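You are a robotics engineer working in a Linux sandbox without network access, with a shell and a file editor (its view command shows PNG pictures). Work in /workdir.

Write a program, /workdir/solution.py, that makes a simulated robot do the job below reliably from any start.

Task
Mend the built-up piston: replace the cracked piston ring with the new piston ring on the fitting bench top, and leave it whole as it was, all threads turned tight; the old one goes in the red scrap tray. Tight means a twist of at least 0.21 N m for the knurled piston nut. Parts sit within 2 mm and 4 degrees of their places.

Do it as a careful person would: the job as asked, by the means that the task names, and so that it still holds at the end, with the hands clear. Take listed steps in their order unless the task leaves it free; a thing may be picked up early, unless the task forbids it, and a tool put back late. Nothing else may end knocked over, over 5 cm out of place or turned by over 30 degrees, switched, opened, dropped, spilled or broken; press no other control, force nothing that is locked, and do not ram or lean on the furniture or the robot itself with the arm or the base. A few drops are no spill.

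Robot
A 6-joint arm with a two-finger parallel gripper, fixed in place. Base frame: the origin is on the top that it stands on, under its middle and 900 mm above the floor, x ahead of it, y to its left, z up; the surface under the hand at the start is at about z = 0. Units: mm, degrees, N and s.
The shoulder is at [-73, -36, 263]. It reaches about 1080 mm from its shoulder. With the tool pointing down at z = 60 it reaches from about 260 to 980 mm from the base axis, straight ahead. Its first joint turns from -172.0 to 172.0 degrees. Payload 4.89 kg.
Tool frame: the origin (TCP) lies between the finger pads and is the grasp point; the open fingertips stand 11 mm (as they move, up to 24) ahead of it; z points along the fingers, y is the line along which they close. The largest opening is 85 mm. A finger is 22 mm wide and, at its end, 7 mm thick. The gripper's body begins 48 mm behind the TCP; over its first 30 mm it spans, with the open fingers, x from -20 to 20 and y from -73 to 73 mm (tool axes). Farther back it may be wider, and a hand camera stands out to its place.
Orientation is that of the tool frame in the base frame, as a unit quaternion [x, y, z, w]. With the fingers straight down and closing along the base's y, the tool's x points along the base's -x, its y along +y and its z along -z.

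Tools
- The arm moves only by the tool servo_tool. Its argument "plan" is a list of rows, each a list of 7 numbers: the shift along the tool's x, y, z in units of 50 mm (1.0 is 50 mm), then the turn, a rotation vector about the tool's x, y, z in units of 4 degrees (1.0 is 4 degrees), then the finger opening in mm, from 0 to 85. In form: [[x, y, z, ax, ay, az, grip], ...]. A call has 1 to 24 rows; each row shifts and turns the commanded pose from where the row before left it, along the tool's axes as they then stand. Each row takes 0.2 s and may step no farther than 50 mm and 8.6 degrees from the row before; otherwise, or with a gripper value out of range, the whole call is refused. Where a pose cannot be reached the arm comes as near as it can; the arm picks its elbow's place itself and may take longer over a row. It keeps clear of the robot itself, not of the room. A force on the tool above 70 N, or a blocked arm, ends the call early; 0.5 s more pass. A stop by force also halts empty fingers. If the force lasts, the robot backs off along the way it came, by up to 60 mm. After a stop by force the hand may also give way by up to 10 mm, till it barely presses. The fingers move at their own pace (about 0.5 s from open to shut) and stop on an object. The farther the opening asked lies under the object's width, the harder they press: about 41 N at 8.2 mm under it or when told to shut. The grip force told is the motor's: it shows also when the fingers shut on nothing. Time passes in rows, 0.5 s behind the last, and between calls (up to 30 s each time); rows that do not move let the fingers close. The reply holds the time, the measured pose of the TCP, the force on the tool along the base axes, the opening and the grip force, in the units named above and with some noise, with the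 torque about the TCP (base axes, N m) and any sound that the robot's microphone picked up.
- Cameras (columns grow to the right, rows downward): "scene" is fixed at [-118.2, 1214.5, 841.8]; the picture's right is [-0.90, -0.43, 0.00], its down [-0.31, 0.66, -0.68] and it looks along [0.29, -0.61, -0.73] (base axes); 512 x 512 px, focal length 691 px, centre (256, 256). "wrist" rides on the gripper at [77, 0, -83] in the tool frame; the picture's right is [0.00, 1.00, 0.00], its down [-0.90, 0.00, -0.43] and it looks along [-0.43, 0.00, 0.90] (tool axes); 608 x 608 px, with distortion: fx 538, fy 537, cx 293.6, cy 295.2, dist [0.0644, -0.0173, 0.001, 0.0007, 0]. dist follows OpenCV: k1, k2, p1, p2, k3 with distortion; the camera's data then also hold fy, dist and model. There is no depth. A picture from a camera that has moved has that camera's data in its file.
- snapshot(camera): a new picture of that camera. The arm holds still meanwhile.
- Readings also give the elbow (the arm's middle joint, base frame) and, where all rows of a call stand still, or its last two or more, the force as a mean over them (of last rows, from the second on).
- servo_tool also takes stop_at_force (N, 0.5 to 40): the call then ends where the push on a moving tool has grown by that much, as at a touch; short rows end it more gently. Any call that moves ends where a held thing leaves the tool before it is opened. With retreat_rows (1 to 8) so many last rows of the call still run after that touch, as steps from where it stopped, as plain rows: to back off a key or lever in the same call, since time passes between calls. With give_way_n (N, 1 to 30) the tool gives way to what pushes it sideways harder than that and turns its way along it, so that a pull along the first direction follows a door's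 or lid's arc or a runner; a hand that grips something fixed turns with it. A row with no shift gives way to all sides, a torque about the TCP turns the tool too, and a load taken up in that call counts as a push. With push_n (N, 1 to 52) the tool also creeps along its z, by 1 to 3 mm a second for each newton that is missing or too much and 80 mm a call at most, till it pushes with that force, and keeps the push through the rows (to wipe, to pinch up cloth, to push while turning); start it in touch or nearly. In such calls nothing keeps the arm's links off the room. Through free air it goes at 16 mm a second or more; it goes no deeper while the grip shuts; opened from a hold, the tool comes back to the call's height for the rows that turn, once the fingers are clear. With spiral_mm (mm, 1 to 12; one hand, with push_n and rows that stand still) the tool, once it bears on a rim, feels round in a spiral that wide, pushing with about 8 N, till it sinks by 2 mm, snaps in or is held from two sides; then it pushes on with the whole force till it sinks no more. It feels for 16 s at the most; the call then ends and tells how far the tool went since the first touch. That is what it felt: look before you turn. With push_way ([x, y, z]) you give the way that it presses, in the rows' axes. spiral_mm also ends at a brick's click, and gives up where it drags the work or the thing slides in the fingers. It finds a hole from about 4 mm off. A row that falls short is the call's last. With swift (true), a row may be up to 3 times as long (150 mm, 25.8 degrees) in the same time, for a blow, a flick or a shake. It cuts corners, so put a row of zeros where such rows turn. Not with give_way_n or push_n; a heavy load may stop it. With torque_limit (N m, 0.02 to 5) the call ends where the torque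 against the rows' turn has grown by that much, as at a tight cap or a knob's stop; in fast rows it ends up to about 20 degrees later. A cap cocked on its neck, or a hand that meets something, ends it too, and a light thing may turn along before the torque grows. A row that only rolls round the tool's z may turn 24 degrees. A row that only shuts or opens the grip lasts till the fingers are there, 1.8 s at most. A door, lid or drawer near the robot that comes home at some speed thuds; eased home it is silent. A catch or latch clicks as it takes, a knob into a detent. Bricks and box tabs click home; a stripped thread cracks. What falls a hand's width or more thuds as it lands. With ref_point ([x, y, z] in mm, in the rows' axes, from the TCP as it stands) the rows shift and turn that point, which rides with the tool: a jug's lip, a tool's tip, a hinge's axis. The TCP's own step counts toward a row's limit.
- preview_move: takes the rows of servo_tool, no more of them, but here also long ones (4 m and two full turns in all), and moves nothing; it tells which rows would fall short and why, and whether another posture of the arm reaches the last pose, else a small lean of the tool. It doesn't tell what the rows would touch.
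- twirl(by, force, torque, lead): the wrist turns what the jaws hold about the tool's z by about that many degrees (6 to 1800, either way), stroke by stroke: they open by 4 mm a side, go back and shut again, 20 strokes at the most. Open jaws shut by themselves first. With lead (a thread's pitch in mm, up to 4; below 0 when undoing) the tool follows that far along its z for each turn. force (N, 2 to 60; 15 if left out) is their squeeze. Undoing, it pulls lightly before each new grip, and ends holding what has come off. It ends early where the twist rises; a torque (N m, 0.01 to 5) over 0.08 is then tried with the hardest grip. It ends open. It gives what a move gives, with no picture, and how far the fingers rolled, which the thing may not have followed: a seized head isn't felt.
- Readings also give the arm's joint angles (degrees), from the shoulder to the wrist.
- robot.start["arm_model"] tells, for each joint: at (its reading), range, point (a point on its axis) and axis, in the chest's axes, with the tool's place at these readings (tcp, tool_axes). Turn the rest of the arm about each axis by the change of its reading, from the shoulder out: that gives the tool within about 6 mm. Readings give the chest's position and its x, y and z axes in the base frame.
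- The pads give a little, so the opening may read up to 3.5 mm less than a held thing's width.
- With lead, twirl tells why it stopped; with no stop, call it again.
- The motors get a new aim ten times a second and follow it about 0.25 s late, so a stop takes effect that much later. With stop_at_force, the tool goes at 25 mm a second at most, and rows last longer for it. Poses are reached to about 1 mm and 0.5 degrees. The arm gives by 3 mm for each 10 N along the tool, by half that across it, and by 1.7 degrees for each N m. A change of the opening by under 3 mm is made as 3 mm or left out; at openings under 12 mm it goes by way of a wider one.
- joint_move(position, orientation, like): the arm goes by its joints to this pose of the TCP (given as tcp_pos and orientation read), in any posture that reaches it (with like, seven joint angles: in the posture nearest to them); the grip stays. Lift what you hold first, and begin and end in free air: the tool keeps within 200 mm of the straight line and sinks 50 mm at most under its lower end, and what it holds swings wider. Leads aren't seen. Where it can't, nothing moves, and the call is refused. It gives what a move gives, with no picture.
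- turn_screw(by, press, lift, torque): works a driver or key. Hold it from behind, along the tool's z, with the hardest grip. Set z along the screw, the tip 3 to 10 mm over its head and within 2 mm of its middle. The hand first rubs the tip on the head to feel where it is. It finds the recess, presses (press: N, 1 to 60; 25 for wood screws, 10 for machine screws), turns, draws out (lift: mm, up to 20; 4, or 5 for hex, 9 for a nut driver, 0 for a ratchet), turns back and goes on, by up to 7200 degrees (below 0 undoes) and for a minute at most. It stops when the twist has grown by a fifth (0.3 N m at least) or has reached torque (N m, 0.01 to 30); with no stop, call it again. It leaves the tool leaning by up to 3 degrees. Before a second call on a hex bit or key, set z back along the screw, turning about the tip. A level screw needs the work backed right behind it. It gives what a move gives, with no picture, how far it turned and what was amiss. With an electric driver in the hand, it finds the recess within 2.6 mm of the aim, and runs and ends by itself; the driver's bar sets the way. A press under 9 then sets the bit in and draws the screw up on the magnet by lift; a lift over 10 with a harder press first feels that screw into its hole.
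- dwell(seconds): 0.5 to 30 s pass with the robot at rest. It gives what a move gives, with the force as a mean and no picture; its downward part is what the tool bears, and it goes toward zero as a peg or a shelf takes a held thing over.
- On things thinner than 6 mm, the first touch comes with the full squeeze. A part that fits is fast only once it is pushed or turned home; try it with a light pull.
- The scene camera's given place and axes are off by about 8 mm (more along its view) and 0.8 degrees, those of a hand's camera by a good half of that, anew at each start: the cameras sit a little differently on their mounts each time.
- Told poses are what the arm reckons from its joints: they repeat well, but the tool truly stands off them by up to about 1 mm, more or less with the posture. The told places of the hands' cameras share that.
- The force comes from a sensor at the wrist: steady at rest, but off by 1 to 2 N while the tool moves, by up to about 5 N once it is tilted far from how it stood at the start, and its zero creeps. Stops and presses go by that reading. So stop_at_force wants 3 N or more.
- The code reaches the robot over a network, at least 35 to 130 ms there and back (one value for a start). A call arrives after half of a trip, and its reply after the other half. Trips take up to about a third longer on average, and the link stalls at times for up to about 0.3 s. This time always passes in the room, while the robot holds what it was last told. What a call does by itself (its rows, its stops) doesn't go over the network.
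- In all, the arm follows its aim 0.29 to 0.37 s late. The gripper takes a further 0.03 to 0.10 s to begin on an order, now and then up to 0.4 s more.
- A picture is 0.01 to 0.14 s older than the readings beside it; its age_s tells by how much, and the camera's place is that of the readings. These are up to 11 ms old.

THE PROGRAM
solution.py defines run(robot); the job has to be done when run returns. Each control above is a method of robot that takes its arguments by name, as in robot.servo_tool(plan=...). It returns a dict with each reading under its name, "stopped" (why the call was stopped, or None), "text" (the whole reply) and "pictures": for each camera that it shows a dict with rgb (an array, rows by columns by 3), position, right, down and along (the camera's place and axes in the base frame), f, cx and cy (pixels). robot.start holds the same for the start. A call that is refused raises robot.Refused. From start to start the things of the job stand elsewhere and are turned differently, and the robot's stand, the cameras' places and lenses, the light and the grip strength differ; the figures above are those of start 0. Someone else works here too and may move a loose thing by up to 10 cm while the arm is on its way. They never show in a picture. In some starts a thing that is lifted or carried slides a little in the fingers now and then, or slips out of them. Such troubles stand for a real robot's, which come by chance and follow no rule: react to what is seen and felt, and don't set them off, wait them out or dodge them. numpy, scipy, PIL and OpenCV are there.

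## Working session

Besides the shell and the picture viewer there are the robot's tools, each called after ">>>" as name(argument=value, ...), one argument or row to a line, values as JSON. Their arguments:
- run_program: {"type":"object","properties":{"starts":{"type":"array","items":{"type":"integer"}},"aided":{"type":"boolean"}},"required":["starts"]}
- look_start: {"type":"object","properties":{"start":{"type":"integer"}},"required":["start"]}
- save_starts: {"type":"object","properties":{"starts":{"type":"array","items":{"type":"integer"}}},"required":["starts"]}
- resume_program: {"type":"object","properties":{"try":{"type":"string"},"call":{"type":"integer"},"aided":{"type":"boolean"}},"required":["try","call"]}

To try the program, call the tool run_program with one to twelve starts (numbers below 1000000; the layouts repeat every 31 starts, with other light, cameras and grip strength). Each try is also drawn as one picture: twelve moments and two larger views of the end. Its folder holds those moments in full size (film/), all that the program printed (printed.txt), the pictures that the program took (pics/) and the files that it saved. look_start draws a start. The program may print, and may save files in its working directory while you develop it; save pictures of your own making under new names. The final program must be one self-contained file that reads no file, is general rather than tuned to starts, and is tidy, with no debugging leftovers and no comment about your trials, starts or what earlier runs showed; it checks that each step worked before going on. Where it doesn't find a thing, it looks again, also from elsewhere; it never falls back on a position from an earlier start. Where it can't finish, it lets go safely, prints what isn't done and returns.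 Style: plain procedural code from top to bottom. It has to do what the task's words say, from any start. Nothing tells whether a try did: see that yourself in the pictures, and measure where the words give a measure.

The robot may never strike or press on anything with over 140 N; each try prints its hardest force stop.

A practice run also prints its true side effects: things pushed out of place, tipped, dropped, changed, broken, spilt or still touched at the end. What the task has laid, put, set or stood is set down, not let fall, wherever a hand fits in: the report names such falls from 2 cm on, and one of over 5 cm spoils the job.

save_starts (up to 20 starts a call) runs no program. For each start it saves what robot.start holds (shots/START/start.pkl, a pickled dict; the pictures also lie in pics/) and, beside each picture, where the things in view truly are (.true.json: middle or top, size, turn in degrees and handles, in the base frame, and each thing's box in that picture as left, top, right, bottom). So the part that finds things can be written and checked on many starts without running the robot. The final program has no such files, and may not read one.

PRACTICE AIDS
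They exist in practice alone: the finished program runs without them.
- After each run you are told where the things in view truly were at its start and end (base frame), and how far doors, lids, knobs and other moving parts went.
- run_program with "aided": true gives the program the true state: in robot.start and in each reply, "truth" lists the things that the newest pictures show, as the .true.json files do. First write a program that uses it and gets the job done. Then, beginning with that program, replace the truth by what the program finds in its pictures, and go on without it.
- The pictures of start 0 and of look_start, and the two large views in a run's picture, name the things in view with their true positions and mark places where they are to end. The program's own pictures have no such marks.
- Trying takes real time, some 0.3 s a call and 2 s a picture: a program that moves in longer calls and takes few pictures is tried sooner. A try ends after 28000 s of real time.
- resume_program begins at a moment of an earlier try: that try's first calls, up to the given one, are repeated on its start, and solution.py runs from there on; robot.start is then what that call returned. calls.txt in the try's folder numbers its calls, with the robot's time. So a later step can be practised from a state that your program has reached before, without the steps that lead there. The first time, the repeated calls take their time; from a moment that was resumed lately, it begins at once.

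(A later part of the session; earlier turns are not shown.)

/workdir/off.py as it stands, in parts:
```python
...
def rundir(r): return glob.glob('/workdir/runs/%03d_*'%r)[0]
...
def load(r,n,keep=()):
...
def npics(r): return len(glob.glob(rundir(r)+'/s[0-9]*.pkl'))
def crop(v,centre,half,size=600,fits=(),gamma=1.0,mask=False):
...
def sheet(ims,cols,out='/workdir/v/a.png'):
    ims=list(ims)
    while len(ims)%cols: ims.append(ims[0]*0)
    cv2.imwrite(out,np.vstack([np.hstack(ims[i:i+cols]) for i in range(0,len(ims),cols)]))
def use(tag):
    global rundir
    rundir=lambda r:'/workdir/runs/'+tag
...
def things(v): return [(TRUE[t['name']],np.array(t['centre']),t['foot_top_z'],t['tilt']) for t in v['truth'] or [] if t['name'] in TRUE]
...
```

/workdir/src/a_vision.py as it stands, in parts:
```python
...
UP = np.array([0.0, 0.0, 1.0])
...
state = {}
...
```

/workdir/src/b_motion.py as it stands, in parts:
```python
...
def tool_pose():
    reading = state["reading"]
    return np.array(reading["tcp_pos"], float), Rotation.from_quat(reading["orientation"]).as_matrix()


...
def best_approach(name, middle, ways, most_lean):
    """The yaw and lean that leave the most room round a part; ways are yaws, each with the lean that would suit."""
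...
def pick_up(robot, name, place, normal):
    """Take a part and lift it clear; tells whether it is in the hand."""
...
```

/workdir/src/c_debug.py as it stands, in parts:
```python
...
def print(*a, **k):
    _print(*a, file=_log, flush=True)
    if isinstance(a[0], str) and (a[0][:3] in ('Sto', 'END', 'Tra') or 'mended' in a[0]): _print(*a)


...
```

```bash
cd /workdir && cat > ev.sh <<'E'
#!/bin/sh
grep "DROP\|examine\|best_approach\|set_down\|pick_up(.*->\|measure_hold\|Stopped\|slide_down" runs/$1/log.txt | sed 's/  */ /g; s/\[ /[/g; s/best_approach(.*) ->/approach/; s/\(\.[0-9]\)[0-9]/\1/g' | cut -c1-${2:-130}
E
chmod +x ev.sh; ./ev.sh 015_start0 | head -150
```

```text
 examine(new ring [36.2 708.8 -0. ] False) -> ([36.0 708.6 -0. ], [0. 0. 1.]) #10
 examine(nut [144.5 670.3 104. ] False) -> ([144.3 670.1 104.9], [0. 0. 1.]) #12
 approach (71.4, 0) #12
 pick_up(nut [144.3 670.1 104.9] [0. 0. 1.]) -> True #15
DROP nut put_on_bench r 26 [([-54, 6, 7], 180)]
 examine(nut [117.9 671.5 128.2 ] True) -> None #19
 examine(nut [91.3 676.0 -0. ] True) -> ([91.4 676.0 0. ], [0. 0. 1.]) #23
 examine(follower [144.5 670.3 94. ] False) -> ([144.4 670.4 93.8], [0. 0. 1.]) #24
 approach (71.4, 0) #24
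 pick_up(follower [144.4 670.4 93.8] [0. 0. 1.]) -> True #24
DROP follower put_on_bench r 11 [([-179, 154, 5], 180)]
 examine(follower [135.1 676.2 133.8] True) -> None #28
 examine(follower [144.5 670.3 94. ] True) -> None #32
 examine(follower [-34.4 824.9 0. ] True) -> ([-34.2 824.5 9.3], [-0. 0.0 -1. ]) #39
 approach (167.3, -38) #39
 pick_up(follower [-34.2 824.5 9.3] [-0. 0.0 -1. ]) -> True #39
 measure_hold() -> ({}, True) hold ([3.7 -0.6 14.0], 141.2) #40
 approach (83.3, 56.0) #40
 set_down([252.5 586.3 0. ]) -> ([252.9 591.1 30.2], [-0.1 -0.9 0.0]) #40
 approach (83.1, -38.0) #40
 pick_up(follower [252.9 591.1 30.2] [-0.1 -0.9 0.0]) -> True #40
 measure_hold() -> ({}, True) hold ([-11.5 -1.2 19.5], 51.9) #41
 approach (19.3, 44.0) #41
 set_down([252.5 586.3 0. ]) -> ([252.8 586.9 2.8], [-0.1 -0.0 0.9]) #41
 examine(follower [252.8 586.9 0. ] True) -> ([252.7 587.7 0. ], [0. 0. 1.]) #44
 examine(sound ring [144.5 670.3 87. ] False) -> ([145.4 669.7 86.8 ], [-0. -0. 1.]) #45
 approach (71.3, 0) #45
 pick_up(sound ring [145.4 669.7 86.8 ] [-0. -0. 1.]) -> True #45
DROP sound ring put_on_bench r 23 [([-109, 38, 4], 0), ([-11, 11, 89], 35)]
 examine(sound ring [126.9 685.5 134.3 ] True) -> ([135.5 679.2 86.7], [-0.4 0.4 0.8]) #49
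 approach (134.4, 35.3) #49
 pick_up(sound ring [135.5 679.2 86.7] [-0.4 0.4 0.8]) -> True #49
 measure_hold() -> ({}, True) hold ([-0.6 -0.9 20.8], 0.0) #50
 approach (66.6, 0.0) #50
 set_down([144.5 532.3 0. ]) -> ([144.9 531.6 0.2], [-0.0 -0. 1. ]) #50
 examine(sound ring [144.9 531.6 0. ] True) -> ([144.9 531.9 -0. ], [0. 0. 1.]) #53
 examine(spacer [144.5 670.3 77. ] False) -> ([145.2 670.0 76.9], [0. -0. 1.]) #54
 approach (71.3, 0) #54
 pick_up(spacer [145.2 670.0 76.9] [0. -0. 1.]) -> True #54
DROP spacer put_on_bench r 12 [([-1, -1, 82], 0)]
 examine(spacer [139.2 681.7 131.7] True) -> ([144.9 669.5 76.8], [0. 0. 1.]) #58
 approach (71.4, 0) #58
 pick_up(spacer [144.9 669.5 76.8] [0. 0. 1.]) -> True #58
 measure_hold() -> ({}, True) hold ([-0.4 -1.2 23.2], 0.0) #59
 approach (89.2, 0.0) #59
 set_down([258.5 748.3 0. ]) -> ([258.3 748.4 -0.0], [0. 0. 1.]) #59
 examine(spacer [258.3 748.4 0. ] False) -> ([258.0 747.7 -0. ], [0. 0. 1.]) #60
 examine(cracked ring [144.5 670.3 70. ] False) -> ([144.9 669.9 70.4], [-0. 0. 1.]) #61
 approach (71.4, 0) #61
 pick_up(cracked ring [144.9 669.9 70.4] [-0. 0. 1.]) -> True #61
DROP cracked ring put_in_tray r 17 [([12, 2, 88], 42)]
 examine(cracked ring [162.9 668.9 133.6] True) -> ([154.3 671.6 86.1], [0.6 0.1 0.7]) #65
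 approach (9.0, 38.0) #65
 pick_up(cracked ring [154.3 671.6 86.1] [0.6 0.1 0.7]) -> True #65
 measure_hold() -> ({}, True) hold ([4.1 -1.0 21.5], -4.8) #67
 approach (56.8, -8.0) #67
 set_down([204.5 918.3 4. ]) -> ([204.9 918.8 5.7 ], [-0.0 -0.0 1. ]) #67
 examine(cracked ring [204.9 918.8 0. ] True) -> ([205.0 919.8 4. ], [0. 0. 1.]) #70
 examine(new ring [36.0 708.6 -0. ] False) -> ([35.9 708.5 -0. ], [0. 0. 1.]) #72
 approach (1.1, 0) #72
 pick_up(new ring [35.9 708.5 -0. ] [0. 0. 1.]) -> True #72
DROP new ring put_on_piston r 11 [([5, -11, 88], 42), ([-1, -138, 4], 0)]
 examine(new ring [147.8 659.5 134.4 ] True) -> ([149.1 661.2 85.5 ], [0.3 -0.6 0.7]) #76
 approach (116.6, -38.0) #76
 pick_up(new ring [149.1 661.2 85.5 ] [0.3 -0.6 0.7]) -> True #76
 measure_hold() -> ({}, True) hold ([-5.3 -0.7 20.5], 3.8) #77
 slide_down([144.9 669.9] 71.4 94.0 70) -> 69.6 #77
 examine(new ring [144.5 670.3 70. ] True) -> ([143.7 669.8 70.3], [0. 0. 1.]) #80
 examine(spacer [258.0 747.7 -0. ] False) -> ([258.0 747.6 -0. ], [0. 0. 1.]) #81
 approach (89.2, 0) #81
 pick_up(spacer [258.0 747.6 -0. ] [0. 0. 1.]) -> True #81
DROP spacer put_on_piston r 31 [([64, -66, 10], 171)]
 examine(spacer [166.2 649.0 131.6 ] True) -> None #85
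 examine(spacer [144.5 670.3 94. ] True) -> None #89
 examine(spacer [209.7 605.4 0. ] True) -> ([210.1 604.5 4.6], [-0.1 0.0 0.9]) #92
 approach (156.3, -4.0) #92
 pick_up(spacer [210.1 604.5 4.6] [-0.1 0.0 0.9]) -> True #92
 measure_hold() -> ({}, True) hold ([6.7 -1.0 22.4], -13.0) #93
 measure_hold() -> ({}, True) hold ([6.6 -1.3 22.4], -13.1) #94
 approach (81.2, -13.1) #94
 set_down([258.5 748.3 0. ]) -> ([258.2 748.8 0.6], [0. 0. 1.]) #94
 examine(spacer [258.2 748.8 0. ] True) -> ([257.5 748.1 -0. ], [0. 0. 1.]) #97
 approach (89.3, 0) #97
 pick_up(spacer [257.5 748.1 -0. ] [0. 0. 1.]) -> True #97
 measure_hold() -> ({}, True) hold ([-1.1 -1.2 22.8 ], 0.0) #98
 slide_down([143.9 670.2] 71.4 94.0 77) -> 76.7 #98
 examine(spacer [144.5 670.3 77. ] False) -> ([144.0 670.4 76.8], [0. -0. 1.]) #99
 examine(sound ring [144.9 531.9 -0. ] False) -> ([145.0 531.8 -0. ], [0. 0. 1.]) #100
 approach (66.6, 0) #100
 pick_up(sound ring [145.0 531.8 -0. ] [0. 0. 1.]) -> True #100
DROP sound ring put_on_piston r 16 [([-1, 0, 74], 0), ([-9, -4, 92], 22)]
 examine(sound ring [131.1 660.4 135.0] True) -> ([137.0 666.6 89.1], [-0.3 -0.1 0.9]) #104
 approach (27.3, -22.2) #104
 pick_up(sound ring [137.0 666.6 89.1] [-0.3 -0.1 0.9]) -> True #104
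 measure_hold() -> ({}, True) hold ([-0.4 -1.0 21.1], 0.0) #105
 slide_down([144.9 670.7] 71.4 94.0 87) -> 87.0 #105
 examine(sound ring [144.5 670.3 87. ] True) -> ([144.2 670.1 86.6], [-0. -0. 1.]) #108
 examine(follower [252.7 587.7 0. ] False) -> ([252.9 587.8 0. ], [0. 0. 1.]) #109
 approach (59.4, 0) #109
 pick_up(follower [252.9 587.8 0. ] [0. 0. 1.]) -> True #109
DROP follower put_on_piston r 18 [([-214, -50, 15], 19)]
 examine(follower [126.8 666.8 133.9 ] True) -> None #113
 examine(follower [144.5 670.3 94. ] True) -> None #117
 examine(follower [-72.0 620.4 0. ] True) -> ([-70.7 620.4 9.6 ], [0.3 -0. 0.9]) #124
 approach (179.5, -19.1) #124
 examine(follower [-19.4 621.6 0. ] True) -> ([-19.5 621.8 0. ], [0. 0. 1.]) #128
 approach (21.0, 0) #128
 pick_up(follower [-19.5 621.8 0. ] [0. 0. 1.]) -> True #128
 measure_hold() -> ({}, True) hold ([0.0 -1.1 21.1 ], 0.0) #129
 slide_down([144.7 670.4] 71.4 119.0 94) -> 94.0 #129
 examine(follower [144.5 670.3 94. ] False) -> ([144.6 670.0 93.9], [0. 0. 1.]) #130
 examine(nut [91.4 676.0 0. ] False) -> ([91.3 675.9 -0. ], [0. 0. 1.]) #131
 approach (-3.9, -20) #131
 pick_up(nut [91.3 675.9 -0. ] [0. 0. 1.]) -> True #131
DROP nut put_on_piston r 25 [([14, -76, 7], 180)]
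 examine(nut [158.8 594.5 -0. ] True) -> ([159.1 594.8 -0. ], [0. 0. 1.]) #136
 approach (91.8, -8) #136
 pick_up(nut [159.1 594.8 -0. ] [0. 0. 1.]) -> True #136
 measure_hold() -> ({}, True) hold ([3.4 -1.0 27.6], -7.9) #137
 slide_down([144.6 670.4] 71.4 119.0 113.2) -> 108.9 #137
 examine(nut [144.5 670.3 113.2 ] False) -> ([144.2 669.6 104.8], [0. 0. 1.]) #138
 approach (71.4, 0) #138
 examine(nut [144.2 669.6 104.8] False) -> ([145.0 670.0 104.3], [0. -0. 1.]) #158
 approach (71.4, 0) #158
 examine(nut [145.0 670.0 104.3] False) -> ([144.8 670.1 104.5], [0. -0. 1.]) #179
 approach (71.4, 0) #179
Stopped: the nut could not be tightened on its seat. Not done: fit and tighten the nut.
```

```bash
cd /workdir && for s in 1 2 4 6 13; do echo "== $s"; ./ev.sh 015_start$s 120 | grep -A2 "DROP nut" | grep "DROP\|examine"; ./ev.sh 015_start$s 120 | grep -A3 "113.2) ->"; done; grep -n "#124" -A8 runs/015_start0/log.txt | tail -9 | sed 's/  */ /g' | cut -c1-260;  grep -n "113.2) -> 108" -B3 -A22 runs/015_start0/log.txt | sed 's/  */ /g' | cut -c1-230
```

```text
== 1
DROP nut put_on_bench r 28 [([153, 127, 7], 0)]
 examine(nut [110.7 591.0 128.4 ] True) -> None #20
 examine(nut [247.6 694.7 -0. ] True) -> ([247.5 694.6 -0. ], [0. 0. 1.]) #24
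== 2
DROP nut put_on_bench r 16 [([159, 35, 7], 0)]
 examine(nut [683.0 -135.3 128.2 ] True) -> None #19
 examine(nut [828.8 -107.9 -0. ] True) -> ([828.5 -108.2 -0. ], [0. 0. 1.]) #23
DROP nut put_on_piston r 14 [([-7, -21, 115], 90)]
 examine(nut [663.1 -155.5 128.1 ] True) -> None #111
 examine(nut [669.6 -143.5 94. ] True) -> None #115
== 4
DROP nut put_on_bench r 22 [([25, 2, 109], 8)]
 examine(nut [165.2 621.1 128.4 ] True) -> ([167.5 621.0 102.7], [0.1 0.0 0.9]) #19
DROP nut put_on_piston r 24 [([-25, 13, 109], 8)]
 examine(nut [121.9 630.0 128.2 ] True) -> ([119.5 631.8 102.7], [-0.1 0.0 0.9]) #124
 slide_down([143.7 619.5] 70.0 119.0 113.2) -> 113.3 #125
 examine(nut [143.5 619.7 113.2 ] True) -> ([143.8 620.0 112.8], [-0. -0. 1.]) #128
 approach (70.0, 0) #128
== 6
DROP nut put_on_bench r 29 [([-54, -156, 13], 90)]
 examine(nut [552.8 280.7 128.3 ] True) -> None #19
 examine(nut [573.1 302.6 94. ] True) -> None #23
DROP nut put_on_piston r 20 [([16, 18, 109], 8)]
 examine(nut [585.0 317.5 127.4 ] True) -> ([587.0 320.5 103.5], [0.0 0.1 0.9]) #131
 slide_down([573.0 302.6] 17.6 119.0 113.2) -> 112.0 #132
 examine(nut [573.1 302.6 113.2 ] True) -> ([573.4 302.8 112.8], [-0. -0. 1.]) #135
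 approach (17.6, 0) #135
== 13
DROP nut put_on_bench r 21 [([1, 23, 109], 8)]
 examine(nut [144.7 589.4 128.1 ] True) -> ([144.9 590.4 103.6], [0.0 0.1 0.9]) #19
271: best_approach() -> (179.52, -19.17) #124
272- . servo_tool {} t 1070.0 [-23.5, 619.4, 155.3] part [-31.09 619.37 135.27] F [-0.1, -1.0, -0.8] Tz 0.0 w 48.0 0.1 j7 -102.6 STOP7: the held thing left the tool; the comm 
273-The follower slipped out of the fingers; looking for it.
274- level_on_bench(follower [-19.47 621.68 0. ]) -> (0.88, [-19.52 621.83 0. ], [0. 0. 1.]) #128
275- search_pose() -> (0.84, [-19.49 621.91 0.04], [ 0.01 -0. 1. ]) #128
276- search_pose() -> (0.82, [-19.32 621.91 8.67], [-0.02 -0.01 -1. ]) #128
277- examine(follower [-19.47 621.68 0. ] True) -> ([-19.52 621.83 0. ], [0. 0. 1.]) #128
278- > pick_up(follower [-19.52 621.83 0. ] [0. 0. 1.]) t=1084 call=446
279- best_approach() -> (21.04, 0) #128
```

```bash
cd /workdir && grep -n "108.9" -B5 -A16 runs/015_start0/log.txt | head -40 | sed 's/  */ /g' | cut -c1-210; echo; python3 - <<'E'
exec(open('/workdir/off.py').read())
for tag in ('015_start0','015_start6','015_start4'):
    use(tag); last=None
    for n in range(10,npics(0)):
        s=pickle.load(open(f'{rundir(0)}/s{n:03d}.pkl','rb'))
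        if not s: continue
        for t in s['truth'] or []:
            if 'knurled' in t['name']:
                k=(tuple(np.round(np.array(t['centre'])/3)),t['tilt'])
                if k!=last: print(tag,n,t['centre'],t['tilt'],t.get('foot_top_z'))
                last=k
E
```

```text
303- best_approach() -> (91.80, -8) #136
304- pick_up(nut [159.15 594.83 -0. ] [0. 0. 1.]) -> True #136
305- > put_on_piston() t=1178 call=491
306- search_pose() -> (0.78, [144.05 667.21 128.26], [0.03 0.13 0.99]) #137
307- measure_hold() -> ({}, True) hold ([ 3.47 -1.08 27.64], -7.91) #137
308: slide_down([144.62 670.44] 71.46 119.00 113.20) -> 108.94 #137
309- search_pose() -> (0.85, [144.23 669.6 104.83], [0. 0. 1.]) #138
310- examine(nut [144.54 670.33 113.2 ] False) -> ([144.23 669.6 104.83], [0. 0. 1.]) #138
311- best_approach() -> (71.46, 0) #138
312- search_pose() -> (0.75, [144.13 669.09 104.73], [0. 0. 1.]) #139
313- meet_nut() -> 104.73 #139
314- . twirl {'by': 1800, 'force': 20, 'lead': 1.5} t 1258.4 [143.1, 671.4, 131.3] part None F [0.7, -1.7, -0.7] Tz 0.03 w 41.6 0.1 j7 150.8 ['fingers rolled: 1050.0']
315- search_pose() -> (0.72, [144.17 670.02 103.36], [ 0. -0. 1.]) #140
316- meet_nut() -> 103.36 #140
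317- > tighten() t=1262 call=509
318- search_pose() -> (0.72, [143.97 671.31 104.01], [-0. -0. 1.]) #141
319- meet_nut() -> 104.01 #141
320- . servo_tool {} t 1275.6 [144.6, 670.0, 130.6] part None F [-0.6, -0.8, -0.2] Tz 0.04 w 28.2 41.3 j7 -60.1 
321- . servo_tool {} t 1276.9 [144.7, 669.8, 130.6] part None F [-0.1, -1.5, -0.5] Tz 0.04 w 28.2 40.1 j7 -57.4 
322- . servo_tool {} t 1278.2 [144.7, 669.8, 130.6] part None F [0.1, -0.5, -0.4] Tz 0.03 w 28.2 40.7 j7 -54.2 
323- . servo_tool {} t 1279.5 [144.7, 669.7, 130.5] part None F [0.0, -0.9, -0.5] Tz 0.04 w 28.2 40.9 j7 -51.3 
324- . servo_tool {} t 1280.8 [144.6, 669.6, 130.5] part None F [0.1, -1.7, -0.4] Tz 0.04 w 28.2 41.1 j7 -48.1 

015_start0 10 [144.0, 670.0, 110.0] 0 [104.0, 117.0]
015_start0 14 [144.0, 670.0, 114.0] 0 [108.0, 121.0]
015_start0 15 [144.0, 670.0, 118.0] 0 [111.0, 124.0]
015_start0 17 [91.0, 676.0, 7.0] 180 [0.0, 13.0]
015_start0 133 [159.0, 594.0, 7.0] 180 [0.0, 13.0]
015_start0 137 [143.0, 667.0, 136.0] 172 [127.0, 145.0]
015_start0 138 [144.0, 670.0, 111.0] 180 [104.0, 117.0]
015_start0 140 [144.0, 671.0, 111.0] 180 [104.0, 117.0]
015_start0 142 [145.0, 670.0, 111.0] 180 [104.0, 117.0]
015_start6 10 [574.0, 303.0, 110.0] 0 [104.0, 117.0]
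015_start6 14 [574.0, 303.0, 114.0] 0 [108.0, 121.0]
015_start6 15 [574.0, 303.0, 117.0] 0 [111.0, 124.0]
015_start6 17 [519.0, 147.0, 13.0] 90 [-4.0, 31.0]
015_start6 27 [610.0, 171.0, 146.0] 52 [128.0, 164.0]
015_start6 28 [604.0, 170.0, 7.0] 0 [0.0, 13.0]
015_start6 129 [589.0, 321.0, 109.0] 8 [101.0, 118.0]
015_start6 132 [575.0, 303.0, 135.0] 1 [128.0, 141.0]
015_start6 133 [574.0, 303.0, 119.0] 0 [113.0, 126.0]
015_start6 138 [574.0, 303.0, 114.0] 0 [108.0, 121.0]
015_start6 139 [574.0, 303.0, 111.0] 0 [104.0, 117.0]
015_start4 10 [144.0, 621.0, 110.0] 0 [104.0, 117.0]
015_start4 14 [144.0, 621.0, 114.0] 0 [107.0, 120.0]
015_start4 15 [144.0, 621.0, 118.0] 0 [111.0, 124.0]
015_start4 17 [169.0, 622.0, 109.0] 8 [101.0, 118.0]
015_start4 20 [113.0, 488.0, 135.0] 1 [128.0, 142.0]
015_start4 21 [114.0, 489.0, 7.0] 0 [0.0, 13.0]
015_start4 122 [119.0, 633.0, 109.0] 8 [100.0, 117.0]
015_start4 125 [144.0, 620.0, 135.0] 1 [128.0, 142.0]
015_start4 126 [144.0, 621.0, 119.0] 0 [113.0, 126.0]
015_start4 131 [144.0, 621.0, 114.0] 0 [108.0, 121.0]
015_start4 132 [144.0, 621.0, 111.0] 0 [104.0, 117.0]
```

```bash
cd /workdir && cat > t20.py <<'E'
exec(open('/workdir/off.py').read())
ims=[]
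def show(tag,n,key,half,pick=None):
    use(tag); v=load(0,n)
    tcp=tool_pose()[0]
    c,tl=min([(c,tl) for k,c,_,tl in things(v) if k==key],key=lambda x:np.linalg.norm(x[0][:2]-tcp[:2]))
    v['tag']=f'{tag[4:]} #{n} tilt {tl}'; ims.append(crop(v,c,half,400))
show('015_start0',21,'nut',45); show('015_start0',137,'nut',80); show('015_start0',139,'nut',90)
show('015_start6',28,'nut',45); show('015_start6',132,'nut',80); show('015_start6',139,'nut',90)
show('015_start0',95,'spacer',80); show('015_start0',60,'spacer',80); show('015_start0',98,'spacer',150)
sheet(ims,3)
E
python3 t20.py
```

```text
Traceback (most recent call last):
  File "/workdir/t20.py", line 10, in <module>
    show('015_start0',95,'spacer',80); show('015_start0',60,'spacer',80); show('015_start0',98,'spacer',150)
    ~~~~^^^^^^^^^^^^^^^^^^^^^^^^^^^^^
  File "/workdir/t20.py", line 6, in show
    c,tl=min([(c,tl) for k,c,_,tl in things(v) if k==key],key=lambda x:np.linalg.norm(x[0][:2]-tcp[:2]))
         ~~~^^^^^^^^^^^^^^^^^^^^^^^^^^^^^^^^^^^^^^^^^^^^^^^^^^^^^^^^^^^^^^^^^^^^^^^^^^^^^^^^^^^^^^^^^^^^
ValueError: min() iterable argument is empty
```

```bash
cd /workdir && python3 - <<'E'
s=open('t20.py').read()
s=s.replace("    c,tl=min([(c,tl) for k,c,_,tl in things(v) if k==key],key=lambda x:np.linalg.norm(x[0][:2]-tcp[:2]))","    c,tl=min([(c,tl) for k,c,_,tl in things(v) if k==key] or [(state['where'][key]+5*UP,'?')],key=lambda x:np.linalg.norm(x[0][:2]-tcp[:2]))")
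open('t20.py','w').write(s)
E
python3 t20.py; ./ev.sh 015_start1 | tail -22; ./ev.sh 015_start13 | tail -22
```

```text
 approach (85.4, 0.0) #44
 set_down([-32.2 514.9 0. ]) -> ([-32.0 515.3 -0.5 ], [-0. -0. 1.]) #44
 examine(sound ring [-32.0 515.3 0. ] True) -> ([-31.9 514.1 -0. ], [0. 0. 1.]) #47
 examine(spacer [93.7 568.9 77. ] False) -> ([93.4 567.9 77.7 ], [0. 0. 1.]) #48
 approach (73.1, 0) #48
 pick_up(spacer [93.4 567.9 77.7 ] [0. 0. 1.]) -> True #48
DROP spacer put_on_bench r 15 [([4, 1, 92], 21)]
 examine(spacer [106.6 560.6 132.2 ] True) -> ([96.1 568.8 87.5], [0.3 -0.0 0.9]) #52
 approach (-2.4, 21.8) #52
 pick_up(spacer [96.1 568.8 87.5] [0.3 -0.0 0.9]) -> True #52
 measure_hold() -> ({}, True) hold ([0.8 -0.1 21.6], 0.0) #53
 approach (58.2, 0.0) #53
 set_down([207.7 490.9 0. ]) -> ([207.7 492.0 0.3], [0. -0. 1.]) #53
 examine(spacer [207.7 492.0 0. ] True) -> ([207.6 492.0 -0. ], [0. 0. 1.]) #56
 examine(cracked ring [93.7 568.9 70. ] False) -> ([92.8 568.7 70.2], [0. 0. 1.]) #57
 approach (73.2, 0) #57
 pick_up(cracked ring [92.8 568.7 70.2] [0. 0. 1.]) -> True #57
DROP cracked ring put_in_tray r 28 [([30, 470, 4], 180)]
 examine(cracked ring [102.4 595.2 133.3] True) -> None #61
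 examine(cracked ring [93.7 568.9 94. ] True) -> None #65
 examine(cracked ring [211.3 762.7 0. ] True) -> None #69
Stopped: the cracked ring was not found. Not done: put the cracked ring in the tray; fit the new ring; fit the spacer; fit the sou
 measure_hold() -> ({}, True) hold ([0.4 -0.0 20.9 ], 0.0) #49
 approach (85.6, 0.0) #49
 set_down([257.7 646.8 0. ]) -> ([257.8 646.8 1.3 ], [-0. -0. 1.]) #49
 examine(sound ring [257.8 646.8 0. ] True) -> ([257.6 647.1 -0. ], [0. 0. 1.]) #52
 examine(spacer [143.7 568.8 77. ] False) -> ([143.3 569.7 77.2], [0. -0. 1.]) #53
 approach (68.3, 0) #53
 pick_up(spacer [143.3 569.7 77.2] [0. -0. 1.]) -> True #53
DROP spacer put_on_bench r 23 [([54, 80, 5], 180)]
 examine(spacer [157.6 587.5 132.4] True) -> None #57
 examine(spacer [143.7 568.8 94. ] True) -> None #61
 examine(spacer [197.7 647.2 -0. ] True) -> ([197.6 647.4 -0. ], [0. 0. 1.]) #64
 examine(cracked ring [143.7 568.8 70. ] False) -> ([144.0 569.2 70.8], [-0. -0. 1.]) #65
 approach (68.2, 0) #65
 pick_up(cracked ring [144.0 569.2 70.8] [-0. -0. 1.]) -> True #65
DROP cracked ring put_in_tray r 21 [([-8, 6, 89], 36)]
 examine(cracked ring [127.8 583. 134.6] True) -> ([138.2 572.8 87.0], [-0.4 0.3 0.8 ]) #69
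 approach (142.3, 36.7) #69
 examine(cracked ring [138.5 573. 110.0] True) -> ([136.8 573.5 86.5], [-0.5 0.3 0.7]) #72
 approach (145.0, 38.0) #72
 pick_up(cracked ring [136.8 573.5 86.5] [-0.5 0.3 0.7]) -> True #72
 examine(cracked ring [143.7 568.8 94. ] True) -> None #76
Stopped: the cracked ring was not found. Not done: put the cracked ring in the tray; fit the new ring; fit the spacer; fit the sou
```

View /workdir/v/a.png

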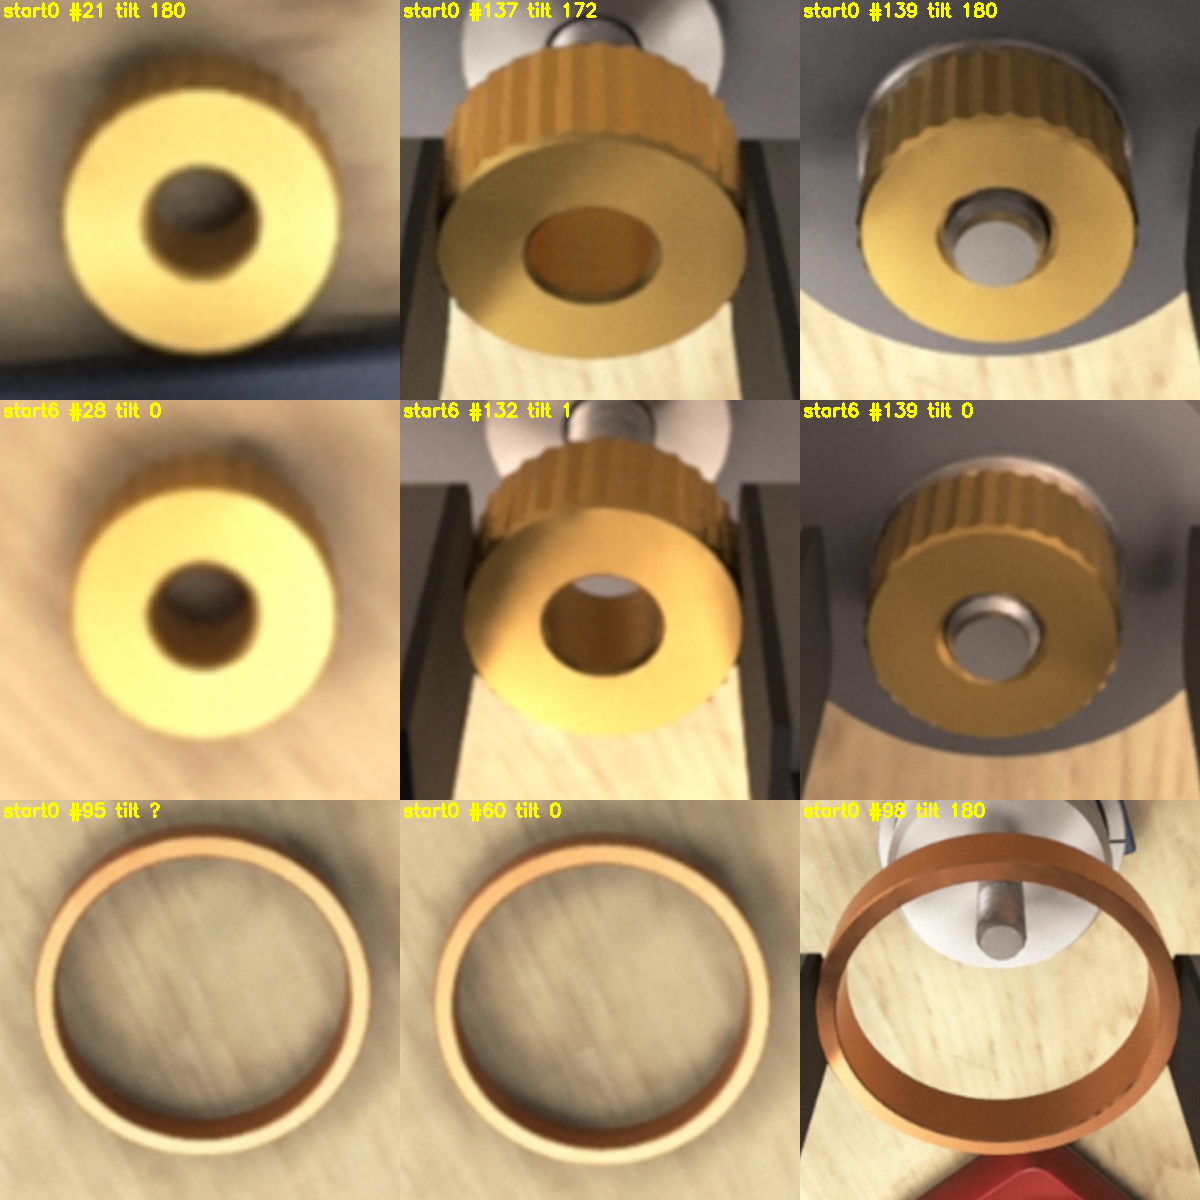

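```bash
cd /workdir && grep "#69" -A100 runs/015_start13/log.txt | grep -v "search_pose\|level_on" | tail -22 | sed 's/  */ /g' | cut -c1-220
```

```text
 examine(cracked ring [127.86 583. 134.67] True) -> ([138.29 572.83 87.08], [-0.47 0.37 0.8 ]) #69
 > pick_up(cracked ring [138.29 572.83 87.08] [-0.47 0.37 0.8 ]) t=684 call=229
 best_approach() -> (142.39, 36.74) #69
 . servo_tool {'stop_at_force': 18} t 700.1 [128.9, 580.4, 126.8] part [138.55 573. 110.08] F [0.1, 0.3, 3.1] Tz -0.03 w 48.4 0.2 j7 -54.4 STOP6: the held thing left the tool; the comm 
The cracked ring slipped out of the fingers; looking for it.
 examine(cracked ring [138.55 573. 110.08] True) -> ([136.82 573.52 86.51], [-0.51 0.35 0.79]) #72
 > pick_up(cracked ring [136.82 573.52 86.51] [-0.51 0.35 0.79]) t=712 call=242
 best_approach() -> (145.02, 38.00) #72
 pick_up(cracked ring [136.82 573.52 86.51] [-0.51 0.35 0.79]) -> True #72
 > put_in_tray() t=729 call=247
 . servo_tool {} t 730.5 [119.2, 619.4, 170.5] part [126.99 614.11 151.44] F [0.4, -0.1, 2.6] Tz 0.0 w 48.4 0.0 j7 -38.0 STOP5: the held thing left the tool; the comm 
The cracked ring slipped out of the fingers; looking for it.
 examine(cracked ring [143.72 568.8 94. ] True) -> None #76
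Stopped: the cracked ring was not found. Not done: put the cracked ring in the tray; fit the new ring; fit the spacer; fit the sound ring; fit the follower; fit and tighten the nut.
> withdraw() t=769 call=268
END t 771.4 calls 269 pics 82 cpu 182.072211442
```

```bash
cd /workdir && for d in runs/01[0-5]_start*; do f=$d/log.txt; [ -f $f ] || continue; n=$(grep -c "left the tool" $f); [ $n -gt 0 ] && echo "$d $n: $(grep 'left the tool' $f | sed 's/  */ /g; s/.*part \(\[[^]]*\]\).*/\1/' | tr '\n' ' ')"; done; sed -n '229,247p' runs/015_start13/calls.txt | cut -c1-250; ls runs/015_start13
```

```text
runs/012_start10 1: [ 93.54 720.88 102.13] 
runs/012_start12 1: [ 93.08 531.62 10.4 ] 
runs/012_start14 1: [477.31 443.47 92. ] 
runs/015_start0 1: [-31.09 619.37 135.27] 
runs/015_start13 3: [144.63 431.57 128.86] [138.55 573. 110.08] [126.99 614.11 151.44] 
runs/015_start6 1: [465.76 136.93 114.7 ] 
229 684.3 s snapshot
230 692.8 s servo_tool
231 695.9 s servo_tool
232 697.0 s servo_tool
233 698.6 s servo_tool
234 700.1 s servo_tool
235 701.4 s servo_tool
236 702.5 s servo_tool
237 706.3 s servo_tool
238 706.3 s snapshot
239 708.5 s servo_tool
240 708.5 s snapshot
241 711.9 s servo_tool
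242 712.0 s snapshot
243 719.8 s servo_tool
244 723.1 s servo_tool
245 724.2 s servo_tool
246 725.6 s servo_tool
247 728.9 s servo_tool
calls.txt
clutter.npy
film
film.png
log.txt
pics
printed.txt
s000.pkl
s001.pkl
s002.pkl
s003.pkl
s004.pkl
s005.pkl
s006.pkl
s007.pkl
s008.pkl
s009.pkl
s010.pkl
s011.pkl
s012.pkl
s013.pkl
s014.pkl
s015.pkl
s016.pkl
s017.pkl
s018.pkl
s019.pkl
s020.pkl
s021.pkl
s022.pkl
s023.pkl
s024.pkl
s025.pkl
s026.pkl
s027.pkl
s028.pkl
s029.pkl
s030.pkl
s031.pkl
s032.pkl
s033.pkl
s034.pkl
s035.pkl
s036.pkl
s037.pkl
s038.pkl
s039.pkl
s040.pkl
s041.pkl
s042.pkl
s043.pkl
s044.pkl
s045.pkl
s046.pkl
s047.pkl
s048.pkl
s049.pkl
s050.pkl
s051.pkl
s052.pkl
s053.pkl
s054.pkl
s055.pkl
s056.pkl
s057.pkl
s058.pkl
s059.pkl
s060.pkl
s061.pkl
s062.pkl
s063.pkl
s064.pkl
s065.pkl
s066.pkl
s067.pkl
s068.pkl
s069.pkl
s070.pkl
s071.pkl
s072.pkl
s073.pkl
s074.pkl
s075.pkl
s076.pkl
s077.pkl
s078.pkl
s079.pkl
s080.pkl
s081.pkl
solution.py
```

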